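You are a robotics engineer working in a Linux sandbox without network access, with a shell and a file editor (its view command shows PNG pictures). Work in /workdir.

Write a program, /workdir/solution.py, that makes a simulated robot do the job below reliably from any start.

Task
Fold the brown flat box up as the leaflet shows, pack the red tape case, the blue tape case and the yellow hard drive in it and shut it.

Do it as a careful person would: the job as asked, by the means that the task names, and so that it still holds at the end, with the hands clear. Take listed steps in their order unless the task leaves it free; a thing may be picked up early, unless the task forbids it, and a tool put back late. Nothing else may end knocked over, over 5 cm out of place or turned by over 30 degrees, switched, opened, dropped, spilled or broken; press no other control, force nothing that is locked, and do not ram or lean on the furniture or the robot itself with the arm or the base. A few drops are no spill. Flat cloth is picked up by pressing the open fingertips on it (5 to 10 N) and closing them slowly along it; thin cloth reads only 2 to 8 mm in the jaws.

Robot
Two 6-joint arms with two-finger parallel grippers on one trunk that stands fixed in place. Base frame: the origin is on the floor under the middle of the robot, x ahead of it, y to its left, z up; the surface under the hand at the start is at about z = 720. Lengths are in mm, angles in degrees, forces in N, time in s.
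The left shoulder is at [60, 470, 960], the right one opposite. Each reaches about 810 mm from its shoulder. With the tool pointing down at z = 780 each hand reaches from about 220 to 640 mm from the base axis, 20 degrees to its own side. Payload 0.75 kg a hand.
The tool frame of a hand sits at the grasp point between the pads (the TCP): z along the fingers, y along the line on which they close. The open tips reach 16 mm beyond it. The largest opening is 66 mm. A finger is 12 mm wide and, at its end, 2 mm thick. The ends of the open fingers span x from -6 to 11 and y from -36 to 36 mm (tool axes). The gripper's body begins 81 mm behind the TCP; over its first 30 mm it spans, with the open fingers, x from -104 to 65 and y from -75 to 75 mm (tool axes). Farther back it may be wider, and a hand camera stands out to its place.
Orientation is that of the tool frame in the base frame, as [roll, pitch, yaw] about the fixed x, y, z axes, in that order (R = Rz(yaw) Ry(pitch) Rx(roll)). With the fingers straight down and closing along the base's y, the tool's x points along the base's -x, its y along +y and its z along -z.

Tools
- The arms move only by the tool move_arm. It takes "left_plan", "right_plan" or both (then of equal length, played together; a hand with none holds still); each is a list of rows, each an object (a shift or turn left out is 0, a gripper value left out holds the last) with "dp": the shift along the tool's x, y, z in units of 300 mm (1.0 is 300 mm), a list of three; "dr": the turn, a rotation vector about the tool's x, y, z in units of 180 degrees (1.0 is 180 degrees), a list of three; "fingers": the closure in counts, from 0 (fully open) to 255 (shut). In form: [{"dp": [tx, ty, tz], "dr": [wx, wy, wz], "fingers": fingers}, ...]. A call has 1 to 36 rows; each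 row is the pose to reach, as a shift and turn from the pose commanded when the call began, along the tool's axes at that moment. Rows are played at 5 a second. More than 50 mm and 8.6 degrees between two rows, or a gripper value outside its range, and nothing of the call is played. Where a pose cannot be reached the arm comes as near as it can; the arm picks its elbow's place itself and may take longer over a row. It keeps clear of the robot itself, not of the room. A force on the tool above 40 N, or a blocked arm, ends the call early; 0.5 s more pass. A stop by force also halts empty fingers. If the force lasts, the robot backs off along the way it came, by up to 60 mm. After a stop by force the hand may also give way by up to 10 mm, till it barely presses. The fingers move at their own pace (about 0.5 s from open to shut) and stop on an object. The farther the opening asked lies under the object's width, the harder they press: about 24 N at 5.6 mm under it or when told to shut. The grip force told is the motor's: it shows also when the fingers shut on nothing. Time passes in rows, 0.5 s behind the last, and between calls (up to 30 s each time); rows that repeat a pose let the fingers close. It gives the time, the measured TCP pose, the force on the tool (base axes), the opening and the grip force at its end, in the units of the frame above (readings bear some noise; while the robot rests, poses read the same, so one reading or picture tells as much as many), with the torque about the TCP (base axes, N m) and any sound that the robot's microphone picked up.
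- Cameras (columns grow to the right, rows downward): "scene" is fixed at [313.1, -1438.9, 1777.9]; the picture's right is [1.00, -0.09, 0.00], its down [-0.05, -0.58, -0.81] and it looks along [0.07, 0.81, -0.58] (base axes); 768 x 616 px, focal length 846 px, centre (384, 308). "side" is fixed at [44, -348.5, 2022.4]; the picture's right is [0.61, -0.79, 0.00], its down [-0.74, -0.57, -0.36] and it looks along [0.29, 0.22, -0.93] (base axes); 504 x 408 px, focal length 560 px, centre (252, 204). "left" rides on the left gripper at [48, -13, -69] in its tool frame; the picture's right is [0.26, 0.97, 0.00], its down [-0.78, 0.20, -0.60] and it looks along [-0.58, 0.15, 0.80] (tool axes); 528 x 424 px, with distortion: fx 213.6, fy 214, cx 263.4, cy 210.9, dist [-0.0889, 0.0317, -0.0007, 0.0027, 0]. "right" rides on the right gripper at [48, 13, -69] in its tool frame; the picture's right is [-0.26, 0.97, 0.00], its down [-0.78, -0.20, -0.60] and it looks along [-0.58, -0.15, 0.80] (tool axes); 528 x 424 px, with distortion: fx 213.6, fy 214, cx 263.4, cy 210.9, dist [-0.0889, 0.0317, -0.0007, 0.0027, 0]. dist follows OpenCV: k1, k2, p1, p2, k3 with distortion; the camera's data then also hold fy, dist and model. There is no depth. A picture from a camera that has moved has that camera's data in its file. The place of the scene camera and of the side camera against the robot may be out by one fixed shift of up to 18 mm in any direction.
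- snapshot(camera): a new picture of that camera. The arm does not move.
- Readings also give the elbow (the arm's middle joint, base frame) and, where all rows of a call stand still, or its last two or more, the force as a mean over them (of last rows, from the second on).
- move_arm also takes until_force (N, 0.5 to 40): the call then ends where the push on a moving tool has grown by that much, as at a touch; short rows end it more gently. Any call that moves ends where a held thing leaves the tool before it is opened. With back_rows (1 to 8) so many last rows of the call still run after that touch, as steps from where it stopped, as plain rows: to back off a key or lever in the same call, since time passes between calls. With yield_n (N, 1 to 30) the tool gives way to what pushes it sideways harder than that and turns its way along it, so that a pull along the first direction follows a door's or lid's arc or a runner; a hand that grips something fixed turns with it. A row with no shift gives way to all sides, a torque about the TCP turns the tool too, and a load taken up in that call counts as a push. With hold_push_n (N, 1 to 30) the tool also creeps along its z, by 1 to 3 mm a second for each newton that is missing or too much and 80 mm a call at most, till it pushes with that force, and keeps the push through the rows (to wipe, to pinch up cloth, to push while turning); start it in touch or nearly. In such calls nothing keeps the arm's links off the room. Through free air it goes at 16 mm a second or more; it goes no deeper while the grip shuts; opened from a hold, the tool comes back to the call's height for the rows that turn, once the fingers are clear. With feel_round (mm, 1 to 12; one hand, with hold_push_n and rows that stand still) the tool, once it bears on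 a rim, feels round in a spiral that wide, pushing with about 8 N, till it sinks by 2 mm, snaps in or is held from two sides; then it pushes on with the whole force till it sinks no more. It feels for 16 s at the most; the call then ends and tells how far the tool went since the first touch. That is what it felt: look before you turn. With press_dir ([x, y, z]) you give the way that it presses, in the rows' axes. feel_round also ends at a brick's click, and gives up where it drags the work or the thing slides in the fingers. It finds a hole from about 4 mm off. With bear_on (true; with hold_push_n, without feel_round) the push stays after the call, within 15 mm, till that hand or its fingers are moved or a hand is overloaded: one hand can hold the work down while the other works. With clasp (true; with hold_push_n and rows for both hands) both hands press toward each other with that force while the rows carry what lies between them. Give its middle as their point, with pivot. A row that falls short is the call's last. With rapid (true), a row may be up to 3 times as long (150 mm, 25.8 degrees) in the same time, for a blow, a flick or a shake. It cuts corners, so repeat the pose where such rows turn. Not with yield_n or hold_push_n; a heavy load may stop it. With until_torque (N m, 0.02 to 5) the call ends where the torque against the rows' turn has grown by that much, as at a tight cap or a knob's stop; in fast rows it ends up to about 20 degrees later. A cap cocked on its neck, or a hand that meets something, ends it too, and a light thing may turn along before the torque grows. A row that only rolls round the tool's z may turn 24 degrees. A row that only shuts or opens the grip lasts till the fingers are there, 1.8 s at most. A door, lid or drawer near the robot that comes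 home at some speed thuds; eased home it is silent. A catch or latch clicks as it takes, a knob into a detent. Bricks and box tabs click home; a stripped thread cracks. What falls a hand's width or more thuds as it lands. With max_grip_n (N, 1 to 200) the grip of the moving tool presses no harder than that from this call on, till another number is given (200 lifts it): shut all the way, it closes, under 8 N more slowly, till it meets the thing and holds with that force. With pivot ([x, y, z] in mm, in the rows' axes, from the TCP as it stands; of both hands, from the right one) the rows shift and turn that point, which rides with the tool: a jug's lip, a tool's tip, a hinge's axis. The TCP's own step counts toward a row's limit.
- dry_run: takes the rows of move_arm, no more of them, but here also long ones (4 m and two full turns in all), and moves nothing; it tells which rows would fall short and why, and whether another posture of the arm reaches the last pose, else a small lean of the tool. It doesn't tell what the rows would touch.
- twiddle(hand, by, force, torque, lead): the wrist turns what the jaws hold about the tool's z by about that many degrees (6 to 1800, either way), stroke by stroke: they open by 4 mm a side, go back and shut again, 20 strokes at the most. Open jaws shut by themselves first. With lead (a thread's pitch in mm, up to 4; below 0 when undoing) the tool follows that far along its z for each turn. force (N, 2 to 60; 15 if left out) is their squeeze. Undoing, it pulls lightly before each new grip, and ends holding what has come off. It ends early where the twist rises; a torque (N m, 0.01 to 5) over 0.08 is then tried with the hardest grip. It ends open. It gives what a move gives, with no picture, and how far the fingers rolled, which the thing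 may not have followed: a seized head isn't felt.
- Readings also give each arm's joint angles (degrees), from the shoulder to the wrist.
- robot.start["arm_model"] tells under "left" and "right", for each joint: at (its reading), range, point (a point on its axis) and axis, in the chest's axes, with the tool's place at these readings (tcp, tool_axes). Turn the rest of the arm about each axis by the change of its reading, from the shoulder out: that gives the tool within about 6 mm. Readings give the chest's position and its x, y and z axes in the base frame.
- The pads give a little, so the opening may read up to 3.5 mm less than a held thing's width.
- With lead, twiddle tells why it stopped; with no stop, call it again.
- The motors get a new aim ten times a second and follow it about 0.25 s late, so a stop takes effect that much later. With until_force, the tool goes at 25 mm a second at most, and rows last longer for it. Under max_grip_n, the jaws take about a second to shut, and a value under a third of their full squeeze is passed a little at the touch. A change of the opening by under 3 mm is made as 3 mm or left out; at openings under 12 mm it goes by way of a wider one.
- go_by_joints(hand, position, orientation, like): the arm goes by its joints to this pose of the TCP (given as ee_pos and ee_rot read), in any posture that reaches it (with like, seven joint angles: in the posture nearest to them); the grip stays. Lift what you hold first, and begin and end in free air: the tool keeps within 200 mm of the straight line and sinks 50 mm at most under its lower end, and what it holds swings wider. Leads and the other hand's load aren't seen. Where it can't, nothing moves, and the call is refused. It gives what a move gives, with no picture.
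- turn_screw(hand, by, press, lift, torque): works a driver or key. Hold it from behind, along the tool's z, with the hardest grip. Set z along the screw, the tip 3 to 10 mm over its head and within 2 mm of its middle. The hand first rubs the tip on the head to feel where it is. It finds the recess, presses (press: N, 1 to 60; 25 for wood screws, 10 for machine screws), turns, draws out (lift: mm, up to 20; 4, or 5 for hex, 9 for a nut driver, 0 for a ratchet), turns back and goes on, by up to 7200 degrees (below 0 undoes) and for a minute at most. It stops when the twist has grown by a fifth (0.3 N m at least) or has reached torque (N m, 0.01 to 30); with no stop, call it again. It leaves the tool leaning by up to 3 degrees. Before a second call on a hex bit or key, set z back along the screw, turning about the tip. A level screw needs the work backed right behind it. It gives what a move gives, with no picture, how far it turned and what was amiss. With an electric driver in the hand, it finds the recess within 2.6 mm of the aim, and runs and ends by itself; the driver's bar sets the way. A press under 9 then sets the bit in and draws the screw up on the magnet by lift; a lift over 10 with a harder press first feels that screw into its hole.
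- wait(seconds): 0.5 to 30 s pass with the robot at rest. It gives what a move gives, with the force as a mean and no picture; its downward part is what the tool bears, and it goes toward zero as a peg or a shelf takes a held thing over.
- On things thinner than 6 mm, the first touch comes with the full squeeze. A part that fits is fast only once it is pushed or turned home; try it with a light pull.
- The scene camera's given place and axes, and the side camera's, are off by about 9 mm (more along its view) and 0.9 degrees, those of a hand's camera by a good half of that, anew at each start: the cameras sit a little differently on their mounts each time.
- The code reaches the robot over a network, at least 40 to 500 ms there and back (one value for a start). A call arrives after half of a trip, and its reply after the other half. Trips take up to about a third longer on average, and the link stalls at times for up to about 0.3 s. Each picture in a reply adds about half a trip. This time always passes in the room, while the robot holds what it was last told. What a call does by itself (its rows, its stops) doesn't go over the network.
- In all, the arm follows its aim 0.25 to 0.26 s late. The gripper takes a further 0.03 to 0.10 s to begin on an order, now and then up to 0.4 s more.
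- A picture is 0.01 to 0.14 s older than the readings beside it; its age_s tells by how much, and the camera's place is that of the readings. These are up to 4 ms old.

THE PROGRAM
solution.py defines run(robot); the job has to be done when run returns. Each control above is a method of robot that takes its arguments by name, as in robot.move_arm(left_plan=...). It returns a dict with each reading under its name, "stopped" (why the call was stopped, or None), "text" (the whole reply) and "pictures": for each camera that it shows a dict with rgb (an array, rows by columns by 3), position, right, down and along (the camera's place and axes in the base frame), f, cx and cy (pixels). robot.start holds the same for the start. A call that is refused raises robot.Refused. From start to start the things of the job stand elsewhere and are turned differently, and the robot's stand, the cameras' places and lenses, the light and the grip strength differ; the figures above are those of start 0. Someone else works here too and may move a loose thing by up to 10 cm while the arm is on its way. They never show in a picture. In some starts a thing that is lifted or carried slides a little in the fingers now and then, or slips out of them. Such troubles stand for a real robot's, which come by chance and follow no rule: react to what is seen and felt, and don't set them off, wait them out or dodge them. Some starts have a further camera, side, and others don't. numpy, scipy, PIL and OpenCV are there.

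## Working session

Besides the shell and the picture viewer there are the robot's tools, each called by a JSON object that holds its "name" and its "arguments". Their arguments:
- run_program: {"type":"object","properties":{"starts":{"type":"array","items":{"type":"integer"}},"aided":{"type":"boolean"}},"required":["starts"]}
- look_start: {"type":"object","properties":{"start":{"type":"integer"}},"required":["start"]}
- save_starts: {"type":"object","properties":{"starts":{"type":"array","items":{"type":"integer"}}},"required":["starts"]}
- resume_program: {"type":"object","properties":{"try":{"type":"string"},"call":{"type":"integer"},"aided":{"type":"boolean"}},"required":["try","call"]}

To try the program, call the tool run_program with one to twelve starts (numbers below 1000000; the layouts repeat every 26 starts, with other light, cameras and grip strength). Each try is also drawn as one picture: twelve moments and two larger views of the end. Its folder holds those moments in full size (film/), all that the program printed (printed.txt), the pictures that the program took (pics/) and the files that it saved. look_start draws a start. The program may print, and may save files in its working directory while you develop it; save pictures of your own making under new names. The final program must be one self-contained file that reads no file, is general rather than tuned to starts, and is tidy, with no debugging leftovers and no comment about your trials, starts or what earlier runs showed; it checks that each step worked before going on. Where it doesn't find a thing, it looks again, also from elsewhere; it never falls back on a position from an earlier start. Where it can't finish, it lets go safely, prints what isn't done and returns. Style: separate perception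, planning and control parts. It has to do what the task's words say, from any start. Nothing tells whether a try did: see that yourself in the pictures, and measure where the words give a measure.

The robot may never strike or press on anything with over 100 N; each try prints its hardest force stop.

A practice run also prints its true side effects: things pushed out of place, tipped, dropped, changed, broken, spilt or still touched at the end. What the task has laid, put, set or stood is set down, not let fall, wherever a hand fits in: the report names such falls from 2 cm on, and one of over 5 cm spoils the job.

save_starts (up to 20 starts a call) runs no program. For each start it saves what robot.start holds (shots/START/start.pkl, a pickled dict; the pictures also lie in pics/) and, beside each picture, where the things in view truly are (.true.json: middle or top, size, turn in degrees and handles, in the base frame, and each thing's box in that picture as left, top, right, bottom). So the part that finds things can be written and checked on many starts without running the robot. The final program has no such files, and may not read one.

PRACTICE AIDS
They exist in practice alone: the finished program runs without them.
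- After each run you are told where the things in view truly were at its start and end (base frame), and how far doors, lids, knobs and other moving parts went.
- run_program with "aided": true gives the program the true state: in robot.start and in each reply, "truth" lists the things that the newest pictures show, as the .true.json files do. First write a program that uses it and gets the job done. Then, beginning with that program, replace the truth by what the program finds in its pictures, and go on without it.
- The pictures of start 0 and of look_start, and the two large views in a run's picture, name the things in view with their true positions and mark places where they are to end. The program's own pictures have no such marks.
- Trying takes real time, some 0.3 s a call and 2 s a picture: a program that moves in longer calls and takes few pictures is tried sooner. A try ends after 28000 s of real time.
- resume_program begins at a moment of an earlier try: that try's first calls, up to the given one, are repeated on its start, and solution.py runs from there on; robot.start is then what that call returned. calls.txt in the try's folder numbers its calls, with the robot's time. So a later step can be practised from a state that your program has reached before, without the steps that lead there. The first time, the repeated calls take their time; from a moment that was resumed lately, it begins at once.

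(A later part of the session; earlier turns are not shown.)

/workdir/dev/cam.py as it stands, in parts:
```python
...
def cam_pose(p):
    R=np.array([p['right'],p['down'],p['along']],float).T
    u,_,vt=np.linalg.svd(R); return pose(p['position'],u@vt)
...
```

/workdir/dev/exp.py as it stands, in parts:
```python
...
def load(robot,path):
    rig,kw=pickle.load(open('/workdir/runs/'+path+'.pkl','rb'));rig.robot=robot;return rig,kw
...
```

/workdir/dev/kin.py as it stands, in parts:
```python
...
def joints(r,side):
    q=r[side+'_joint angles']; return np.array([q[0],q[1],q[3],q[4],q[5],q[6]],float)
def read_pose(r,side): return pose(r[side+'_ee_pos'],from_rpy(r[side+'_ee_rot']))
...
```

```bash
cd /workdir/dev; cat emu.py e4.py e5.py e6.py e2.py t_sag.py last.sh; python3 layouts.py
```

```text
"""My own rough physics model of box and arms, with the robot's call interface (design aid only)."""
import mujoco
from clear import *
from ctl import SAG,FRICTION,STIFF,slerp
def fmt(a): return ' '.join('%.6g'%v for v in np.ravel(a))
def crease_len(n):
    _,pt,ax,poly=PANELS[n];poly=np.array(poly,float);ax=np.array(ax,float);nr=np.array([-ax[1],ax[0]])
    on=poly[np.abs((poly-pt)@nr)<1]@ax;return on.max()-on.min()
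def xml(place,mu,mut,kc,items):
    meshes=[];M=1e-3
    def panel(n,origin):
        par,pt,ax,poly=PANELS[n];o=np.array([0,0,0.]) if par is None else np.array([pt[0],pt[1],1.5])
        poly=np.array(poly,float)
        if n=='inner': poly=np.array(symmetric([(96.3,-167),(99.1,-126.3)]))
        V=np.array([[x,y,z] for x,y in poly for z in (0,3)])-o;meshes.append('<mesh name="%s" vertex="%s"/>'%(n,fmt(V*M)))
        if par is None: s='<body name="floor" pos="%s" euler="0 0 %g"><freejoint name="box"/>'%(fmt(np.array([place[0],place[1],720])*M),place[2])
        else:
            k=kc*crease_len(n)*M*57.3
            s='<body name="%s" pos="%s"><joint name="%s" axis="%g %g 0" stiffness="%g" damping="%g" armature="2e-5" range="-90 178"/>'%(n,fmt((o-origin)*M),n,ax[0],ax[1],k,k*.03)
        s+='<geom type="mesh" mesh="%s" density="170" contype="1" conaffinity="3" friction="%g"/>'%(n,mut)
        return s+''.join(panel(c,o) for c,v in PANELS.items() if v[0]==n)+'</body>'
    box=panel('floor',np.zeros(3));arms='';act='';eq=''
    for sg in (1,-1):
        V=[(x,sg*y,16-b) for b,lo,hi in((0,-3.5,8.5),(66,-27,29)) for x in(lo,hi) for y in(.05*b,min(1.6+.42*b,26))]
        meshes.append('<mesh name="f%d" vertex="%s"/>'%(sg,fmt(np.array(V)*M)))
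    for side,s in SIGN.items():
        J=lambda i,ax:'<joint name="%s%d" axis="%s" frictionloss="%g" damping="%g" armature="%g" solreffriction=".005 1" solimpfriction=".99 .999 .001"/>'%(side,i,fmt(ax),FRICTION[i]*STIFF[i],STIFF[i]*57.3*.08,STIFF[i]*.05)
        I='<inertial pos="0 0 0" mass=".2" diaginertia="1e-3 1e-3 1e-3"/>';G='contype="2" conaffinity="0" priority="1" friction="%g" condim="4"'%mu
        F=''.join('<body name="%sf%d" gravcomp="1"><inertial pos="0 0 0" mass=".1" diaginertia="1e-4 1e-4 1e-4"/><joint name="%sf%d" type="slide" axis="0 %d 0" range="-.0003 .034" damping="100" armature="1"/><geom name="%sf%d" type="mesh" mesh="f%d" %s/></body>'%(side,g,side,g,g,side,g,g,G) for g in(1,-1))
        hand='<geom name="%srail" type="box" size=".02 .075 .0135" pos="0 0 -.0865" %s/><geom name="%sbracket" type="box" size=".04 .023 .02" pos="-.076 0 -.12" %s/><geom name="%scam" type="box" size=".013 .013 .011" pos=".052 %g -.075" %s/>'%(side,G,side,G,side,.013*s,G)
        arms+='<body pos="%s" gravcomp="1">%s%s%s<body pos=".06 0 .3" gravcomp="1">%s%s<body pos="0 0 .3" gravcomp="1">%s%s%s%s<body name="%stool" pos="0 0 .1998" gravcomp="1">%s%s%s</body></body></body></body>'%(fmt(SHOULDER[side]*M),I,J(0,[0,0,s]),J(1,[0,1,0]),I,J(2,[0,1,0]),I,J(3,[0,0,s]),J(4,[0,1,0]),J(5,[0,0,s]),side,I,hand,F)
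        act+=''.join('<position joint="%s%d" kp="%g"/>'%(side,i,STIFF[i]*57.3) for i in range(6))+'<position joint="%sf1" kp="17000" forcelimited="true" forcerange="-66 66"/>'%side
        eq+='<joint joint1="%sf1" joint2="%sf-1" solref=".005 1" solimp=".99 .999 .001"/>'%(side,side)
    its=''.join('<body name="item%d" pos="%s" euler="0 0 %g"><freejoint/><geom type="box" size="%s" mass=".07" contype="1" conaffinity="3" friction="%g"/></body>'%(i,fmt(np.array(p)*M),yaw,fmt(np.array(sz)*M/2),mut) for i,(p,yaw,sz) in enumerate(items))
    return '<mujoco><compiler angle="degree"/><option timestep=".002" integrator="implicitfast" cone="elliptic" impratio="10" noslip_iterations="2"/><default><geom solref=".005 1" solimp=".97 .995 .001"/></default><asset>%s</asset><worldbody><geom name="table" type="plane" size="2 2 .1" pos="0 0 .72" contype="1" conaffinity="3" friction="%g"/>%s%s%s</worldbody><actuator>%s</actuator><equality>%s</equality></mujoco>'%(''.join(meshes),mut,box,its,arms,act,eq)
class Emu:
    class Refused(Exception): pass
    def __init__(s,place=(420,-150,180),mu=.9,mut=.4,kc=.045,angles=None,items=(),park=None):
        s.m=mujoco.MjModel.from_xml_string(xml(place,mu,mut,kc,items));s.d=mujoco.MjData(s.m)
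        s.adr={n:s.m.joint(n).qposadr[0] for n in HINGES};s.ha=np.array(list(s.adr.values()));s.rho=np.zeros(len(s.ha))
        s.qa={k:np.array([s.m.joint(k+str(i)).qposadr[0] for i in range(6)]) for k in SIGN};s.u={k:7*i for i,k in enumerate(SIGN)}
        s.cmd={};s.qc={};s.qf={};s.want={k:66. for k in SIGN};s.fg={k:66. for k in SIGN};s.limit={k:33. for k in SIGN};s.frames=[];s.film=False;s.latched=False;s.peak=0
        for i,n in enumerate(HINGES): s.rho[i]=(angles or {}).get(n,0);s.d.qpos[s.ha[i]]=np.radians(s.rho[i])
        for k in SIGN:
            s.put(k,ik(k,pose([300,-SIGN[k]*400,1000],np.diag([-1.,1,-1]))))
            for g in(1,-1): s.d.qpos[s.m.joint('%sf%d'%(k,g)).qposadr[0]]=.033
        s.run(.3);s.start=s.reply()
    def put(s,k,q): s.cmd[k]=fk(k,q);s.qc[k]=q.copy();s.qf[k]=q.copy();s.d.qpos[s.qa[k]]=np.radians(q+SAG)
    def angles(s): return dict(zip(HINGES,np.degrees(s.d.qpos[s.ha])))
    def B(s): b=s.d.body('floor');return pose(b.xpos*1e3,b.xmat.reshape(3,3))
    def gap(s,k): return sum(s.d.qpos[s.m.joint('%sf%d'%(k,g)).qposadr[0]] for g in(1,-1))*1e3
    def force(s,k):
        F=np.zeros(3);f=np.zeros(6)
        for i,c in enumerate(s.d.contact):
            for g,sg in((c.geom1,-1),(c.geom2,1)):
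                if s.m.geom(g).name.startswith(k): mujoco.mj_contactForce(s.m,s.d,i,f);F+=sg*c.frame.reshape(3,3).T@f[:3]
        return F
    def run(s,t,to=None):
        n=int(round(t/.02));q0={k:v.copy() for k,v in s.qc.items()}
        for i in range(n):
            for k in SIGN:
                if to and k in to: s.qc[k]=q0[k]+(to[k]-q0[k])*(i+1)/n
                s.qf[k]+=(s.qc[k]-s.qf[k])*.13;s.fg[k]+=np.clip(s.want[k]-s.fg[k],-2.6,2.6)
                s.d.ctrl[s.u[k]:s.u[k]+6]=np.radians(s.qf[k]+SAG);s.d.ctrl[s.u[k]+6]=(s.fg[k]-(6 if s.want[k]<.1 else 0))/2e3
                s.m.actuator_forcerange[s.u[k]+6]=[-2*s.limit[k],66]
            th=np.degrees(s.d.qpos[s.ha]);e=th-s.rho
            s.rho=np.clip(s.rho,np.minimum(.62*th-9,th),np.maximum(.62*th+9+np.maximum(0,.38*th),th))
            s.rho+=np.maximum(.62*th-2-s.rho,0)*.02/9*(e>15)
            s.m.qpos_spring[s.ha]=np.radians(s.rho)
            a=s.angles()
            if not s.latched and abs(a['front']-90)<6 and a['top']+a['inner']>172:
                s.latched=True
            if s.latched:
                for h in('front','top','inner'): s.m.qpos_spring[s.adr[h]]=np.pi/2;s.m.jnt_stiffness[s.m.joint(h).id]=8.
            mujoco.mj_step(s.m,s.d,10)
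            if s.film and int(round(s.d.time/.02))%10==0: s.frames.append((s.d.time,s.d.geom_xpos.copy(),s.d.geom_xmat.copy(),s.angles()))
        s.peak=max(s.peak,*(np.linalg.norm(s.force(k)) for k in SIGN))
    def reply(s,stopped=None):
        r={'t':s.d.time,'stopped':stopped,'text':'','pictures':{}}
        for k in SIGN:
            q=np.degrees(s.d.qpos[s.qa[k]]);T=fk(k,q)
            r.update({k+'_ee_pos':T[:3,3],k+'_ee_rot':rpy(T[:3,:3]),k+'_joint angles':np.insert(q,2,0),k+'_contact_force':s.force(k),k+'_torque':np.zeros(3),k+'_finger_gap':s.gap(k),k+'_grasp_force':abs(s.d.actuator_force[s.u[k]+6])/2})
        B=s.B();r['truth']=[{'name':'box','centre':list(B[:3,3]+[0,0,1.5]),'yaw':round(rpy(B[:3,:3])[2],1),'tilt':int(np.degrees(np.arccos(min(1,B[2,2]))))}]+[{'name':n,'now':v} for n,v in s.angles().items()]
        return r
    def move_arm(s,left_plan=None,right_plan=None,max_grip_n=None,**kw):
        plans={k:p for k,p in(('left',left_plan),('right',right_plan)) if p};base={k:s.cmd[k] for k in plans}
        for k in plans:
            if max_grip_n: s.limit[k]=min(33,max_grip_n)
        for i in range(len(list(plans.values())[0])):
            to={}
            for k,p in plans.items():
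                row=p[i];s.cmd[k]=base[k]@pose(np.array(row['dp'])*300,from_rotvec(np.array(row['dr'])*180));to[k]=ik(k,s.cmd[k],s.qc[k])
                if 'fingers' in row: s.want[k]=66*(1-row['fingers']/255)
            s.run(.2,to)
            for k in plans:
                if np.linalg.norm(s.force(k))>40:
                    for k in plans: q=np.degrees(s.d.qpos[s.qa[k]]);s.qc[k]=q;s.cmd[k]=fk(k,q)
                    s.run(.5);return s.reply('force limit in row %d'%(i+1))
        s.run(.9);return s.reply()
    def go_by_joints(s,hand,position,orientation,like):
        q=np.delete(like,2);s.cmd[hand]=fk(hand,q);s.run(1.,{hand:q});s.run(.8);return s.reply()
    def wait(s,seconds): s.run(seconds);return s.reply()
    def snapshot(s,camera): return {'stopped':None,'text':'','truth':s.reply()['truth'],'pictures':{camera:None}}
    def draw(s,name,view,centre,n=12,scale=2.,size=(330,290),frames=None,cols=4,only=None):
        """view: rows right, up of the picture, in the base frame."""
        frames=frames or s.frames;view=np.array(view,float);tiles=[]
        for i in np.linspace(0,len(frames)-1,n).round().astype(int):
            t,X,Rm,a=frames[i];im=np.full((size[1],size[0],3),255,'u1');px=lambda P:(((P-centre)@view.T*[1,-1]*scale+np.array(size)/2)*16).astype('i4')
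            if abs(view[1][2])>.9: y=px(np.array([[0,0,720.]]))[0,1]//16;cv2.line(im,(0,y),(size[0],y),(150,150,150))
            for g in range(1,s.m.ngeom):
                nm=s.m.geom(g).name or s.m.body(s.m.geom_bodyid[g]).name;hand=nm.startswith(('left','right'))
                if only and not hand and not nm.startswith(only): continue
                if s.m.geom_dataid[g]>=0: m=s.m.geom_dataid[g];V=s.m.mesh_vert[s.m.mesh_vertadr[m]:s.m.mesh_vertadr[m]+s.m.mesh_vertnum[m]]
                else: V=np.array([[x,y,z] for x in(-1,1) for y in(-1,1) for z in(-1,1)])*s.m.geom_size[g]
                cv2.polylines(im,[cv2.convexHull(px((V@Rm[g].reshape(3,3).T+X[g])*1e3))],True,(200,0,0) if hand else (0,140,0) if 'ear' in nm else (0,0,200) if 'wing' in nm else (20,70,130),1,cv2.LINE_AA,4)
            cv2.putText(im,'%.1f '%t+' '.join('%s%.0f'%(k[:2]+k[-1]*(k[-1] in'RL'),v) for k,v in a.items() if abs(v)>3 and (not only or k.startswith(only)))[:50],(2,12),0,.36,(0,0,0));cv2.rectangle(im,(0,0),(size[0]-1,size[1]-1),(0,0,0));tiles.append(im)
        cv2.imwrite('/workdir/viz/'+name+'.png',np.vstack([np.hstack(tiles[i:i+cols]) for i in range(0,n,cols)]))
from skills import *
from emu import Emu
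import time,sys
d=lambda a:np.array([np.cos(np.radians(a)),np.sin(np.radians(a))])
Z=np.array([0,0,1.])
def ear_axes(B,name):
    sx=1 if name[-1]=='R' else -1;sy=-1 if name[0]=='f' else 1
    return apply(B,[sx*101.5,sy*73.2,0]),-sx*B[:3,0],-sy*B[:3,1]
def stick(side,p,tilt,toward=None,spin=0.):
    """shut tool leaning toward its shoulder (or a direction)"""
    h=SHOULDER[side]-p if toward is None else np.array(toward,float);h[2]=0;h=unit(h)
    z=-(Z*np.cos(np.radians(tilt))+h*np.sin(np.radians(tilt)))
    return frame(z,np.cross(h,Z))@rz(spin)
def hold(rig,side,p,R,press=20):
    T=at_tip(p+Z*6*abs(R[2,0]),R);rig.jump(side,up(T,90));rig.move(side,up(T,8),fingers=255);rig.move(side,[up(T,3),T],step=3);rig.move(side,[T]*2,push=[0,0,-press]);return T
def sweep_ear(rig,side,B,name,R,end=135,r=41,hold=5):
    H,u,v=ear_axes(B,name);ax=-R[:,2]/-R[2,2]
    f=lambda a,z=22,r=r:at_tip(H+r*(np.sin(np.radians(a))*u-np.cos(np.radians(a))*v)+Z*40-ax*(40-z),R)
    rig.move(side,[up(rig.arm[side].goal,0),up(f(-50),50),f(-50)],fingers=255)
    rig.move(side,[f(a) for a in np.linspace(-50,end,12)[1:]],hold=hold);report(rig,'over',side,B)
    rig.move(side,[f(a) for a in np.linspace(end,45,5)[1:]]+[up(f(45),50)]);report(rig,'rest',side,B)
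def on_inner(f,a,s):
    return np.array([0,1.5])+42.9*d(f)+6.9*d(f+a/2)+s*d(f+a)+1.5*d(f+a-90)
def roll_front(rig,side,C,rest,flip,tilt=-30,s=28,end=150,path=None,g=45):
    P=[on_inner(0,rest,s)+[22,0]]+[on_inner(f,a,s) for f,a in((25,rest),(50,rest),(75,rest),(90,rest+10))]
    T=[jaws(C,p,tilt,0,flip) for p in P]
    rig.jump(side,up(T[0],80));rig.move(side,T[0],fingers=255);rig.move(side,T[1:],step=12);report(rig,'up',side,C)
    cfg=[(92,90),(93,105),(92,120),(91,135),(90,end)];P=[on_inner(f,a,s) for f,a in cfg];G=[20,40,g]+[(4-p[0])/np.cos(np.radians(tilt)) for p in P[3:]]
    way=[jaws(C,p,tilt,g,flip) for p,g in zip(P,G)]
    for T,g in zip(way,G): rig.move(side,T,fingers=counts(g));report(rig,'roll',side,C)
if __name__=='__main__':
    robot=Emu((380,-170,-178),angles=dict(sideR=81,sideL=81,fearR=-5,fearL=-5,bearR=-5,bearL=-5));robot.film=True;rig=Rig(robot);R='right';L='left'
    B=true_box(rig);p=apply(B,[0,-150,3]);hold(rig,L,p,stick(L,p,25));report(rig,'hold',L,B)
    rig.jump(R,at_tip(apply(B,[0,0,80]),stick(R,p,15)))
    for name in ('fearR','bearR','fearL','bearL'): sweep_ear(rig,R,B,name,stick(R,ear_axes(B,name)[0],15 if name[-1]=='L' else 0))
    a=robot.angles();a.update(top=32,inner=32)
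    robot=Emu((380,-170,-178),angles=a);robot.film=True;rig=Rig(robot);B=true_box(rig);C=crease_frame(B,'front',30)
    p=apply(B,[0,0,3]);hold(rig,R,p,stick(R,p,30,B[:3,1]))
    flip=best_flip(L,lambda s:jaws(C,[0,50],-30,0,s));roll_front(rig,L,C,64,flip)
    rig.grip(L,255,max_grip_n=15);report(rig,'pinch',L,C)
    Rr=rig.arm[R].goal[:3,:3];rig.move(R,at_tip(apply(B,[0,-35,7]),Rr),push=[0,0,0]);report(rig,'near',R,C)
    for y in (-50,-60,-67,-72): rig.move(R,at_tip(apply(B,[0,y,7]),Rr),step=5);report(rig,'push',R,C)
    print(robot.latched)
    robot.draw('a',[C[:3,0],[0,0,1]],apply(C,[0,0,55]),n=20,cols=5,size=(280,240),scale=1.6,only=('floor','front','top','inner','fearR'))
from e4 import *
def lower(C,b,tilt,g,flip): return jaws(C,np.array(b)-g*d(tilt),tilt,g,flip)
def run_keys(rig,side,C,keys,flip,tag,each=False,**kw):
    """keys: (lower tip, tilt, gap, push)"""
    A=rig.arm[side];cm=[];G=[];prev=A.key
    def go():
        rig.play({side:cm},{side:G},**kw);report(rig,tag,side,C);cm.clear();G.clear()
    for k in keys:
        k=np.r_[k[0],k[1],k[2],k[3] if len(k)>3 else (0,0)].astype(float);n=int(np.ceil(max(np.abs(k-prev)/[10,10,7,12,5,5])))
        for t in np.arange(1,n+1)/n:
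            x=prev+(k-prev)*t;cm+=A.commands([lower(C,x[:2],x[2],x[3],flip)],C[:3,0]*x[4]+Z*x[5]);G.append(counts(x[3]))
        prev=k
        if each: go()
    A.key=prev
    if cm: go()
def scoop(rig,side,C,flip,s=22,t1=-55,t2=-25,end=145):
    A=rig.arm[side];T=lower(C,(80,7),-30,66,flip);A.key=np.array([80,7,-30,66.,0,0])
    rig.jump(side,up(T,80));rig.move(side,T,fingers=0)
    run_keys(rig,side,C,[((58,2.5),-30,66),((45,2.5),-30,66,(-3,0))]+[(arc(38,f,1.5),t,66,d(f+90)*(2.2+.1*f)) for f,t in((30,-33),(50,-40),(70,-48),(92,t1))],flip,'up')
    keys=[]
    for a,t,F in zip((70,90,110,130,end),np.linspace(t1,t2,5),((-11,0),(-10,-8),(-8,-11),(-6,-13),(-4,-13))):
        p=on_inner(90,a,s);g=(.5-p[0])/np.cos(np.radians(t));keys.append((p+g*d(t),t,g,F))
    run_keys(rig,side,C,keys,flip,'roll',each=True)
if __name__=='__main__':
    a=dict(sideR=81,sideL=81,fearR=78,fearL=78,bearR=80,bearL=80,front=15,top=28,inner=28);R='right';L='left'
    robot=Emu((380,-170,-178),angles=a);robot.film=True;rig=Rig(robot);B=true_box(rig);C=crease_frame(B,'front',30)
    p=apply(B,[-20,10,3]);hold(rig,R,p,stick(R,p,25,B[:3,1],90),20);report(rig,'hold',R,C)
    flip=best_flip(L,lambda s:jaws(C,[0,50],-30,0,s));scoop(rig,L,C,flip)
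    Rr=rig.arm[R].goal[:3,:3];rig.move(R,at_tip(apply(B,[-20,10,7]),Rr),push=[0,0,0]);report(rig,'free',R,C)
    for y in (-35,-50,-60,-67,-72): rig.move(R,at_tip(apply(B,[-20,y,6]),Rr),step=8);report(rig,'push',R,C)
    print(robot.latched)
    robot.draw('a',[C[:3,0],[0,0,1]],apply(C,[0,0,55]),n=20,cols=5,size=(280,200),scale=1.6,only=('floor','front','top','inner','fearR'))
from e5 import *
def end_point(f,a,L=43.6,out=0.): return np.array([0,1.5])+42.9*d(f)+6.9*d(f+a/2)+L*d(f+a)+out*d(f+a-90)
def crease_top(rig,side,C,flip,t=-30,L=40.7,N=9):
    A=rig.arm[side];x0=49.8+L;T=lower(C,(x0+7,1),t,66,flip);A.key=np.array([x0+7,1,t,66.,0,0])
    rig.jump(side,up(T,70));rig.move(side,up(T,8),fingers=0);rig.settle(side)
    run_keys(rig,side,C,[((x0+7,.8),t,66,(0,-4)),((x0-1,.8),t,66,(-N-3,-3))],flip,'edge')
    run_keys(rig,side,C,[(end_point(0,a,L-1,.7),t,66,-N*d(a)+(1+a/22)*d(a+90)) for a in (10,20,30,40,50,60,70)],flip,'carry',hold=0) if 0 else run_keys(rig,side,C,[(end_point(0,a,L-1,.7),t,66,-N*d(a)+(1+a/22)*d(a+90)) for a in (10,20,30,40,50,60,70)],flip,'carry')
    run_keys(rig,side,C,[(end_point(0,a,L+o,.7),t,66,-n*d(a)) for a,o,n in ((50,0,6),(30,0,3),(25,14,0))]+[((x0+12,7),t,66)],flip,'rest')
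    run_keys(rig,side,C,[((x0-6,10),t,66)]+[(on_inner(f,a,33),t,66,(2+a/25)*d(f+a+90)) for f,a in ((5,45),(12,65),(18,85),(20,105),(20,125))],flip,'over',each=True)
    run_keys(rig,side,C,[((45,50),t,66,(-3,0)),((80,45),t,66),((80,7),t,66)],flip,'rest')
def straddle(rig,side,C,flip,lean=0.):
    T=jaws(C,(-45,12),3,56,flip,lean);rig.move(side,up(rig.arm[side].goal,70),push=[0,0,0]);report(rig,'free',side,C)
    rig.jump(side,up(T,60));rig.move(side,T,fingers=counts(56));report(rig,'astride',side,C)
    G=np.linspace(56,6,8)[1:];rig.move(side,[jaws(C,(2-g,6+g/9),3,g,flip,lean) for g in G],fingers=[counts(g) for g in G]+[255],hold=3);report(rig,'squeezed',side,C)
if __name__=='__main__':
    a=dict(sideR=81,sideL=81,fearR=78,fearL=78,bearR=80,bearL=80);R='right';L='left'
    robot=Emu((380,-170,-178),angles=a);robot.film=True;rig=Rig(robot);B=true_box(rig);C=crease_frame(B,'front',30)
    p=apply(B,[10,10,3]);hold(rig,R,p,stick(R,p,25,B[:3,1],90),20);report(rig,'hold',R,C)
    flip=best_flip(L,lambda s:jaws(C,[0,50],-30,0,s));crease_top(rig,L,C,flip);F=robot.frames
    scoop(rig,L,C,flip,end=155);C2=crease_frame(true_box(rig),'front',-60)
    straddle(rig,R,C2,best_flip(R,lambda s:jaws(C2,[0,50],0,0,s)))
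    print(robot.latched)
    robot.draw('a',[C[:3,0],[0,0,1]],apply(C,[40,0,50]),n=20,cols=5,size=(280,200),scale=1.6,only=('floor','front','top','inner','fearR'),frames=F)
from skills import *
from emu import Emu
import time,exp
d=lambda a:np.array([np.cos(np.radians(a)),np.sin(np.radians(a))])
def roll_points(f,t,i):
    T=np.array([0,1.5])+42.9*d(f);I=T+6.9*d(f+t);return T,I,I+40.7*d(f+t+i)
def held(C,E,tilt,h,g,flip): return jaws(C,E-h*d(tilt+90),tilt,g,flip)
def close_front(rig,side,C,rest,flip,t0=-40,t1=50,t2=0,h=7,sq=10,push=15,report=report):
    A=rig.arm[side];T,I,E=roll_points(*rest);g=(T-E)@d(t0)+1.5;tot0=sum(rest)
    P=held(C,E-5*d(t0),t0,h,g+10,flip)
    rig.move(side,P@pose([0,0,-35]),fingers=counts(g+10));rig.move(side,P);rig.settle(side);rig.robot.frames=[]
    rig.grip(side,255,rows=2,max_grip_n=25);report(rig,'grip',side,C);way=[];g=A.gap
    for s in np.linspace(0,1,14)[1:]:
        tot=tot0+(t1-t0)*s;f=rest[0]+(88-rest[0])*min(1,s*1.2);T,I,E=roll_points(f,(tot-f)/2,(tot-f)/2);way.append(held(C,E,t0+(t1-t0)*s,h,g,flip))
    rig.move(side,way,turn=8);report(rig,'rolled',side,C)
    a=E-h*d(t1+90);a[1]=CARD
    rig.move(side,[jaws(C,a,t1,g,flip)]*2,push=[0,0,-push],max_grip_n=sq,fingers=255);report(rig,'planted',side,C)
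    way=[]
    for t in np.linspace(t1,t2,12)[1:]:
        a[0]=max(a[0],np.interp(t,[0,30,t1],[-8.5,-14,a[0]]));way.append(jaws(C,a,t,(np.array([1.5,45])-a)@d(t),flip))
    rig.move(side,way,turn=8,hold=1);report(rig,'unrolled',side,C)
    rig.move(side,jaws(C,[-8.5,3],0,10,flip),push=[0,0,-4],fingers=255,hold=3,max_grip_n=200);report(rig,'squeezed',side,C)
ang=dict(front=50,top=50,inner=53,sideR=82,sideL=82,fearR=82,fearL=82,bearR=82,bearL=82)
if __name__=='__main__':
    for i,kw in enumerate((dict(),dict(t0=-33),dict(h=10),dict(sq=20,push=20))):
        robot=Emu((350,-250,-178),angles=ang);robot.film=True;rig=Rig(robot);R='right';A=rig.arm[R]
        C=crease_frame(true_box(rig),'front');flip=best_flip(R,lambda s:jaws(C,[0,3],0,50,s));rig.jump(R,up(jaws(C,[0,3],0,50,flip),120))
        print(kw)
        try: close_front(rig,R,C,(50,50,53),flip,**kw);print(robot.latched,robot.peak)
        except ValueError as e: print(e)
        if i==0: robot.draw('a',[C[:3,0],[0,0,1]],apply(C,[0,0,50]),n=20,cols=5,size=(280,240),only=('floor','front','top','inner','fearR'))
from exp import *
np.set_printoptions(precision=3,suppress=True,linewidth=200)
rig,kw=pickle.load(open('/workdir/runs/017_start17/sideL.pkl','rb'))
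D=[]
for side in ('left','right'):
    prev=None
    for n,L in rig.log:
        qc,q,F,tq=L[side]
        if prev is not None and np.abs(qc-prev[0]).max()>.05 and n!=110:
            T=fk(side,q);e,w,_=chain(side,q);u=unit(np.r_[(w-SHOULDER[side])[:2],0]);J=jacobian(side,q)
            tau=J[:3].T@F*np.degrees(1e-3)+J[3:].T@np.array(tq)
            D.append((n,T[2,3],(e-SHOULDER[side])@u,(w-e)@u,(T[:3,3]-w)@u,*(q-prev[1]),*(q-qc),*tau))
        prev=(qc,q)
D=np.array(D);dq,err,tau=D[:,5:11],D[:,11:17],D[:,17:23];free=D[:,1]>775
for j in range(6):
    X=np.c_[tau[:,j],np.ones(len(D)),D[:,2:5]/100];c=np.linalg.lstsq(X,err[:,j],rcond=None)[0]
    print(j,'err~tau,1,el,fore,hand',c,'K %.2f'%(1/c[0]),'rms %.2f'%(X@c-err[:,j]).std())
    X=np.c_[tau[:,j],np.ones(len(D)),D[:,2:5]/100,np.sign(dq[:,j]),np.sign(dq[:,j])*(D[:,2]+D[:,3])/100];c=np.linalg.lstsq(X,err[:,j],rcond=None)[0]
    print('   +dir',c,'K %.2f'%(1/c[0]),'rms %.2f'%(X@c-err[:,j]).std())
for r in D[:,[0,1,6,12,18,7,13,19,9,15,21]][-48:]: print(' '.join('%6.2f'%v for v in r))
#!/bin/bash
d=$(ls -d /workdir/runs/* | tail -${1:-1} | head -1); echo $d; grep -v '^ *$' $d/printed.txt | cut -c1-${2:-260}
0 box [446.0, -185.0] -1.0 board [435.0, 192.0] 160.0 nearest y -231 | L,R floor 760 480 front 661 561 items L [497, 466, 450] R [677, 760, 845]
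1 box [421.0, -96.0] -6.0 board [398.0, 281.0] 25.0 nearest y -225 | L,R floor 671 520 front 582 619 items L [323, 387, 458] R [881, 823, 770]
2 box [514.0, -208.0] 8.0 board [498.0, 166.0] -40.0 nearest y -234 | L,R floor 816 524 front 710 580 items L [546, 533, 531] R [857, 772, 687]
3 box [396.0, -86.0] -15.0 board [498.0, 284.0] 68.0 nearest y -298 | L,R floor 650 510 front 573 620 items L [391, 475, 560] R [863, 871, 887]
4 box [410.0, -228.0] -22.0 board [301.0, 90.0] 11.0 nearest y -107 | L,R floor 781 426 front 707 530 items L [372, 449, 529] R [681, 609, 540]
5 box [481.0, -235.0] -26.0 board [405.0, 170.0] -158.0 nearest y -192 | L,R floor 821 482 front 762 585 items L [534, 457, 383] R [675, 727, 783]
6 box [449.0, -180.0] -9.0 board [384.0, 161.0] -129.0 nearest y -201 | L,R floor 758 485 front 670 577 items L [532, 447, 363] R [696, 709, 731]
7 box [438.0, -79.0] 5.0 board [364.0, 223.0] -106.0 nearest y -195 | L,R floor 667 544 front 565 629 items L [471, 391, 315] R [773, 756, 749]
8 box [451.0, -119.0] 2.0 board [402.0, 225.0] -114.0 nearest y -226 | L,R floor 707 525 front 608 609 items L [504, 420, 338] R [782, 774, 776]
9 box [410.0, -17.0] 9.0 board [356.0, 306.0] 142.0 nearest y -188 | L,R floor 600 572 front 495 661 items L [335, 338, 362] R [750, 830, 912]
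10 box [404.0, -102.0] -14.0 board [366.0, 239.0] -114.0 nearest y -230 | L,R floor 667 504 front 589 611 items L [467, 383, 301] R [775, 772, 778]
11 box [420.0, -126.0] -25.0 board [358.0, 161.0] 72.0 nearest y -149 | L,R floor 696 498 front 637 611 items L [357, 429, 505] R [692, 697, 713]
12 box [440.0, -154.0] -4.0 board [315.0, 155.0] 149.0 nearest y -152 | L,R floor 731 494 front 637 584 items L [441, 405, 384] R [590, 675, 759]
13 box [444.0, -167.0] 8.0 board [557.0, 186.0] 100.0 nearest y -259 | L,R floor 744 489 front 635 559 items L [509, 572, 639] R [763, 823, 886]
14 box [405.0, -250.0] -30.0 board [384.0, 89.0] -118.0 nearest y -209 | L,R floor 798 409 front 737 519 items L [580, 500, 423] R [654, 646, 647]
15 box [462.0, -174.0] 9.0 board [418.0, 149.0] 176.0 nearest y -183 | L,R floor 759 499 front 650 565 items L [535, 480, 433] R [639, 715, 792]
16 box [397.0, -71.0] -7.0 board [464.0, 240.0] 113.0 nearest y -191 | L,R floor 637 522 front 549 626 items L [418, 464, 520] R [751, 816, 885]
17 box [400.0, -77.0] 2.0 board [521.0, 272.0] 28.0 nearest y -197 | L,R floor 644 520 front 543 613 items L [438, 501, 570] R [919, 873, 834]
18 box [491.0, -222.0] -16.0 board [435.0, 157.0] 35.0 nearest y -213 | L,R floor 815 497 front 740 589 items L [407, 488, 570] R [769, 730, 699]
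19 box [489.0, -257.0] 11.0 board [510.0, 73.0] -92.0 nearest y -222 | L,R floor 844 479 front 732 524 items L [667, 600, 537] R [760, 705, 656]
20 box [404.0, -31.0] 1.0 board [374.0, 319.0] -177.0 nearest y -218 | L,R floor 608 558 front 512 655 items L [396, 348, 315] R [772, 849, 927]
21 box [463.0, -100.0] 4.0 board [497.0, 214.0] 11.0 nearest y -173 | L,R floor 698 547 front 599 629 items L [454, 506, 566] R [874, 811, 751]
22 box [468.0, -128.0] 7.0 board [428.0, 230.0] 24.0 nearest y -215 | L,R floor 724 532 front 620 606 items L [371, 439, 512] R [846, 790, 740]
23 box [413.0, -169.0] -13.0 board [362.0, 172.0] 178.0 nearest y -180 | L,R floor 730 464 front 646 565 items L [485, 424, 372] R [632, 709, 788]
24 box [390.0, -127.0] -29.0 board [347.0, 173.0] -109.0 nearest y -150 | L,R floor 682 476 front 627 593 items L [490, 413, 339] R [717, 704, 702]
25 box [446.0, -188.0] -21.0 board [367.0, 132.0] -91.0 nearest y -160 | L,R floor 763 478 front 694 582 items L [518, 456, 403] R [716, 675, 642]
```

```bash
cd /workdir; ls start0/pics; ls shots | head -30; ls runs/016_start17; ls runs/016_start17/film; cat shots/0/pics/*scene.true.json | head -c 5000
```

```text
000_left.json
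000_left.png
000_right.json
000_right.png
000_scene.json
000_scene.png
000_side.json
000_side.png
0
1
10
11
12
13
14
15
16
17
18
19
2
20
21
22
23
24
25
3
4
5
6
7
8
9
calls.txt
film
film.png
pics
printed.txt
sideR.pkl
solution.py
00_43s.png
01_43s.png
02_48s.png
03_57s.png
04_63s.png
05_69s.png
06_76s.png
07_83s.png
08_88s.png
09_94s.png
10_100s.png
11_104s.png
{"time_s": 0.0, "things": [{"name": "brown flat box", "centre": [446.0, -185.0, 721.0], "size": [203.0, 153.0, 3.0], "yaw": 179.0, "tilt": 0, "foot_top_z": [720.0, 723.0], "box": [326, 339, 439, 397]}, {"name": "red tape case", "centre": [406.0, 112.0, 740.0], "size": [79.0, 54.0, 16.0], "yaw": 160.0, "tilt": 0, "foot_top_z": [732.0, 748.0], "box": [328, 262, 369, 286]}, {"name": "brown flat box inside", "top": [446.0, -187.0, 723.0], "size": [176.0, 116.0], "yaw": 179.0}, {"name": "blue tape case", "centre": [435.0, 192.0, 740.0], "size": [79.0, 54.0, 16.0], "yaw": 160.0, "tilt": 0, "foot_top_z": [732.0, 748.0], "box": [339, 243, 379, 265]}, {"name": "yellow hard drive", "centre": [465.0, 272.0, 740.0], "size": [90.0, 48.0, 16.0], "yaw": 160.0, "tilt": 0, "foot_top_z": [732.0, 748.0], "box": [348, 225, 390, 245]}, {"name": "small work board", "centre": [435.0, 192.0, 726.0], "size": [140.0, 260.0, 12.0], "yaw": 160.0, "tilt": 0, "foot_top_z": [720.0, 732.0], "box": [312, 225, 402, 297]}, {"name": "brown flat box inner wall", "centre": [447.0, -38.0, 721.0], "handles": [[447.0, -25.0, 721.0]], "moves": "turns", "axis": [1.0, -0.01, 0.0], "pivot": [447.0, -59.0, 721.0], "now": 0.0, "shut_open": [90.0, 0.0], "box": [326, 312, 423, 329]}, {"name": "brown flat box wall top", "centre": [447.0, -62.0, 721.0], "moves": "turns", "axis": [1.0, -0.01, 0.0], "pivot": [447.0, -66.0, 721.0], "now": -0.0, "shut_open": [90.0, 0.0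], "box": [326, 324, 424, 331]}, {"name": "brown flat box right side", "centre": [322.0, -184.0, 721.0], "moves": "turns", "axis": [0.01, 1.0, 0.0], "pivot": [344.0, -184.0, 721.0], "now": 0.0, "shut_open": [90.0, 0.0], "box": [304, 345, 329, 397]}, {"name": "brown flat box front wall", "centre": [447.0, -87.0, 721.0], "moves": "turns", "axis": [1.0, -0.01, 0.0], "pivot": [446.0, -109.0, 721.0], "now": -0.0, "shut_open": [90.0, 0.0], "box": [324, 326, 428, 344]}, {"name": "brown flat box right front ear", "centre": [324.0, -84.0, 721.0], "handles": [[328.0, -63.0, 721.0]], "moves": "turns", "axis": [1.0, -0.01, 0.0], "pivot": [323.0, -111.0, 721.0], "now": -0.0, "shut_open": [90.0, 0.0], "box": [305, 328, 324, 346]}, {"name": "brown flat box right back ear", "centre": [322.0, -282.0, 721.0], "handles": [[326.0, -300.0, 721.0]], "moves": "turns", "axis": [-1.0, 0.01, 0.0], "pivot": [321.0, -257.0, 721.0], "now": 0.0, "shut_open": [90.0, 0.0], "box": [307, 395, 328, 416]}, {"name": "brown flat box back wall", "centre": [445.0, -284.0, 721.0], "moves": "turns", "axis": [-1.0, 0.01, 0.0], "pivot": [445.0, -262.0, 721.0], "now": -0.0, "shut_open": [90.0, 0.0], "box": [329, 390, 442, 413]}, {"name": "brown flat box left front ear", "centre": [570.0, -86.0, 721.0], "handles": [[561.0, -65.0, 721.0]], "moves": "turns", "axis": [1.0, -0.01, 0.0], "pivot": [570.0, -113.0, 721.0], "now": -0.0, "shut_open": [90.0, 0.0], "box": [426, 322, 448, 340]}, {"name": "brown flat box right lid wing", "centre": [330.0, -378.0, 721.0], "handles": [[319.0, -387.0, 721.0]], "moves": "turns", "axis": [0.01, 1.0, 0.0], "pivot": [346.0, -376.0, 721.0], "now": 0.0, "shut_open": [90.0, 0.0], "box": [314, 415, 336, 469]}, {"name": "brown flat box left side", "centre": [569.0, -187.0, 721.0], "moves": "turns",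 "axis": [-0.01, -1.0, 0.0], "pivot": [547.0, -186.0, 721.0], "now": 0.0, "shut_open": [90.0, 0.0], "box": [428, 339, 462, 389]}]}
```

View /workdir/start0/pics/000_scene.png

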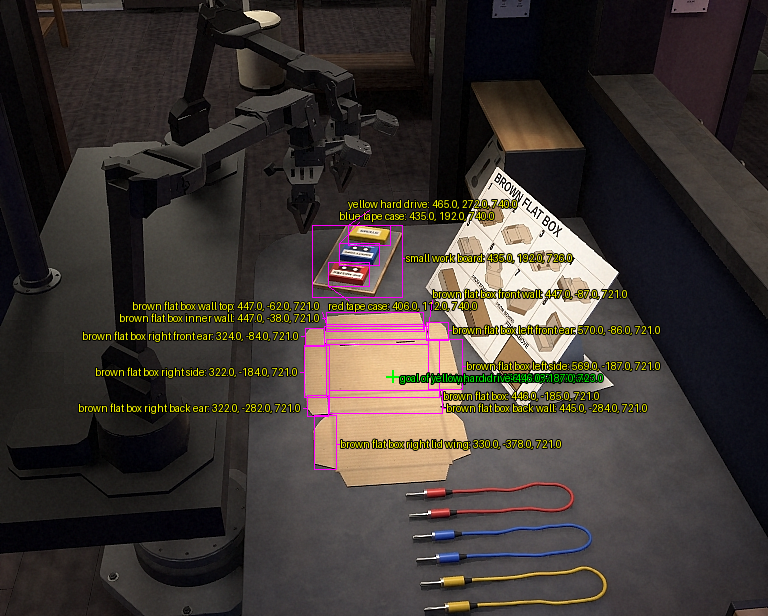

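```bash
cd /workdir/dev; cat > t_vary.py <<'E'
from exp import *
import json,glob
for s in range(0,26,2):
    r=pickle.load(open('/workdir/shots/%d/start.pkl'%s,'rb'));P=r['pictures']
    t=json.load(open(glob.glob('/workdir/shots/%d/pics/*scene.true.json'%s)[0]))['things']
    m=inv(read_pose(r,'left'))@cam_pose(P['left'])
    print(s,r['chest position'],t[0]['foot_top_z'],t[0]['size'],list(P),m[:3,3],rpy(m[:3,:3]),P['left']['f'],np.array(P['scene']['position']),P['scene']['f'],np.array(r['left_ee_pos']),np.array(r['right_ee_pos']),np.abs(fk('left',joints(r,'left'))[:3,3]-r['left_ee_pos']).max().round(1))
print({k:(v if k!='rgb' else v.shape) for k,v in P['left'].items()})
print([k for k in r])
E
python3 t_vary.py; cat t_leaf.py; cat /workdir/runs/016_start17/calls.txt | sed -n '36,44p' | cut -c1-200
```

```text
0 [-0.1, 0.1, 960.0] [720.0, 723.0] [203.0, 153.0, 3.0] ['scene', 'right', 'left', 'side'] [ 47.6 -13.6 -70.1] [-36.6  -0.   75.2] 213.6 [  313.1 -1438.9  1777.9] 846.2 [396.6 131.6 964.1] [ 317.4 -156.5 1043.6] 0.5
2 [0.1, 0.1, 960.2] [720.0, 723.0] [203.0, 153.0, 3.0] ['scene', 'right', 'left', 'side'] [ 49.1 -13.3 -70.5] [-36.6  -0.1  75.2] 213.6 [ 229.4 -807.1 1369.6] 616.0 [ 332.2  124.2 1049.7] [ 324.2 -141.8 1019.5] 0.5
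4 [0.0, 0.0, 960.1] [720.0, 723.0] [203.0, 153.0, 3.0] ['scene', 'right', 'left', 'side'] [ 46.9 -12.1 -70.4] [-36.8   0.   75.1] 213.6 [-354.3 -960.8 1554.8] 846.2 [408.   90.8 949.3] [ 403.7 -292.3  948.8] 0.9
6 [0.2, -0.0, 959.8] [720.0, 723.0] [203.0, 153.0, 3.0] ['scene', 'right', 'left', 'side'] [ 47.4 -13.7 -70.2] [-36.7   0.1  75.1] 213.6 [ 127.4  359.7 1572.5] 674.7 [434.7 236.3 949.1] [ 320.3 -151.3 1050.3] 0.9
8 [0.0, -0.1, 960.2] [720.0, 723.0] [203.0, 153.0, 3.0] ['scene', 'right', 'left', 'side'] [ 46.6 -13.5 -70.3] [-36.8  -0.   75.1] 213.6 [ -475.6 -1064.   1886.3] 846.2 [ 399.8  284.4 1023.5] [345.5 -75.8 982.6] 0.3
10 [-0.0, 0.1, 960.0] [720.0, 723.0] [203.0, 153.0, 3.0] ['scene', 'right', 'left', 'side'] [ 46.8 -11.6 -70.8] [-36.6  -0.1  75.2] 213.6 [  -0.6 -825.3 1761.5] 846.2 [362.8 208.6 986.3] [ 280.7  -72.4 1035.6] 0.4
12 [-0.1, 0.1, 959.8] [720.0, 723.0] [203.0, 153.0, 3.0] ['scene', 'right', 'left', 'side'] [ 48.7 -11.7 -70.6] [-36.6  -0.   75.2] 213.6 [  75.6 -551.2 1572.5] 701.6 [405.5 203.1 984.3] [ 325.9 -138.1 1017.2] 0.1
14 [0.2, -0.1, 959.8] [720.0, 723.0] [203.0, 153.0, 3.0] ['scene', 'right', 'left', 'side'] [ 47.6 -13.6 -70. ] [-36.7   0.   75.1] 213.6 [ -64.8  334.  1446.6] 790.3 [ 330.8  124.7 1014. ] [ 405.3 -281.   951.8] 0.6
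16 [0.1, -0.1, 960.0] [720.0, 723.0] [203.0, 153.0, 3.0] ['scene', 'right', 'left', 'side'] [ 48.3 -12.  -70.5] [-36.7   0.1  75.2] 213.6 [ 188.1 -724.6 1344.8] 623.8 [ 380.7  294.4 1017.3] [ 339.1 -100.1  989.5] 0.3
18 [0.1, -0.2, 960.1] [720.0, 723.0] [203.0, 153.0, 3.0] ['scene', 'right', 'left', 'side'] [ 48.7 -12.1 -70.5] [-36.7  -0.1  75.1] 213.6 [  98.  -821.5 1309.1] 702.9 [326.9 135.9 990.6] [ 371.4 -191.3  960. ] 0.4
20 [0.0, 0.1, 960.1] [720.0, 723.0] [203.0, 153.0, 3.0] ['scene', 'right', 'left', 'side'] [ 47.2 -13.5 -70.5] [-36.6  -0.   75.1] 213.6 [-152.8  436.8 1430.7] 842.9 [ 342.8  385.1 1016.8] [289.2  -5.7 925.5] 0.4
22 [-0.1, -0.2, 960.0] [720.0, 723.0] [203.0, 153.0, 3.0] ['scene', 'right', 'left', 'side'] [ 47.8 -11.6 -70.1] [-36.7  -0.   75.1] 213.6 [ 205.8 -700.  1423.3] 672.2 [ 321.2  149.5 1034.4] [ 333.9 -118.7 1044. ] 0.2
24 [-0.1, -0.0, 960.0] [720.0, 723.0] [203.0, 153.0, 3.0] ['scene', 'right', 'left', 'side'] [ 46.8 -12.7 -70.2] [-36.6   0.1  75.2] 213.6 [ 270.8 -732.1 1423.5] 658.6 [373.6 187.3 980.8] [ 397.5 -129.7  960.9] 0.3
{'position': array([ 327.4,  174.2, 1051.3]), 'right': array([-0.3,  1. ,  0. ]), 'down': array([0.8, 0.2, 0.6]), 'along': array([ 0.6,  0.2, -0.8]), 'f': 213.6, 'cx': 263.4, 'cy': 210.9, 'fy': 214.0, 'dist': array([-0.1,  0. , -0. ,  0. ,  0. ]), 'model': 'radial', 'age_s': 0.115, 'rgb': (424, 528, 3)}
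['stopped', 'text', 't', 'left_ee_pos', 'left_ee_rot', 'left_contact_force', 'left_torque', 'left_finger_gap', 'left_grasp_force', 'left_joint angles', 'left_elbow', 'right_ee_pos', 'right_ee_rot', 'right_contact_force', 'right_torque', 'right_finger_gap', 'right_grasp_force', 'right_joint angles', 'right_elbow', 'chest position', 'chest axes', 'pictures', 'arm_model']
from see import *
import pickle,json
np.set_printoptions(precision=1,suppress=True,linewidth=200)
def quad(p):
    rgb=cv2.GaussianBlur(p['rgb'],(0,0),1).astype('f4');r,g,b=rgb[...,0],rgb[...,1],rgb[...,2]
    m=((r>130)&((r-b)/r<.27)).astype('u1');m=cv2.morphologyEx(m,cv2.MORPH_OPEN,np.ones((3,3)))
    m=cv2.morphologyEx(m,cv2.MORPH_CLOSE,np.ones((5,5)))
    cs,_=cv2.findContours(m,cv2.RETR_EXTERNAL,cv2.CHAIN_APPROX_NONE);c=max(cs,key=cv2.contourArea);h=cv2.convexHull(c)
    return cv2.approxPolyDP(h,8,True)[:,0].astype(float)
for s in (2,5,13,15,16,21,23,0,3,7,10,18):
    d=pickle.load(open(f'../shots/{s}/start.pkl','rb'));T={}
    for t in json.load(open(f'../shots/{s}/pics/000_side.true.json'))['things']: T[t['name']]=t
    b=T['brown flat box'];B=box_pose(*b['centre'][:2],b['yaw'])
    p=d['pictures']['side'];Tc,H,n=Picture(p).fit_blank(inv(B)@cam_pose(p));q=quad(p)
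    p2=d['pictures']['scene'];Tc2,H,n=Picture(p2).fit_blank(inv(B)@cam_pose(p2));q2=quad(p2)
    def ray(p,T,u): return T[:3,3],unit(T[:3,:3]@[(u[0]+.5-p['cx'])/p['f'],(u[1]+.5-p['cy'])/p['f'],1])
    unit=lambda v:v/np.linalg.norm(v);out=[]
    for u in q:
        best=[]
        for v in q2:
            (a,da),(c,dc)=ray(p,B@Tc,u),ray(p2,B@Tc2,v);t=np.linalg.lstsq(np.c_[da,-dc],c-a,rcond=None)[0];X=a+da*t[0];Y=c+dc*t[1]
            if 700<X[2]<1100: best.append((np.linalg.norm(X-Y),(X+Y)/2))
        if best and min(best,key=lambda z:z[0])[0]<10: out.append(min(best,key=lambda z:z[0])[1])
    print(s,b['centre'][:2],b['yaw'],len(q),len(q2),*[o.round(0) for o in out])
36 45.2 s go_by_joints
37 46.3 s move_arm
38 47.5 s move_arm
39 48.4 s move_arm
40 49.9 s move_arm
41 51.0 s move_arm
42 57.2 s move_arm
43 60.1 s move_arm
44 61.9 s move_arm
```

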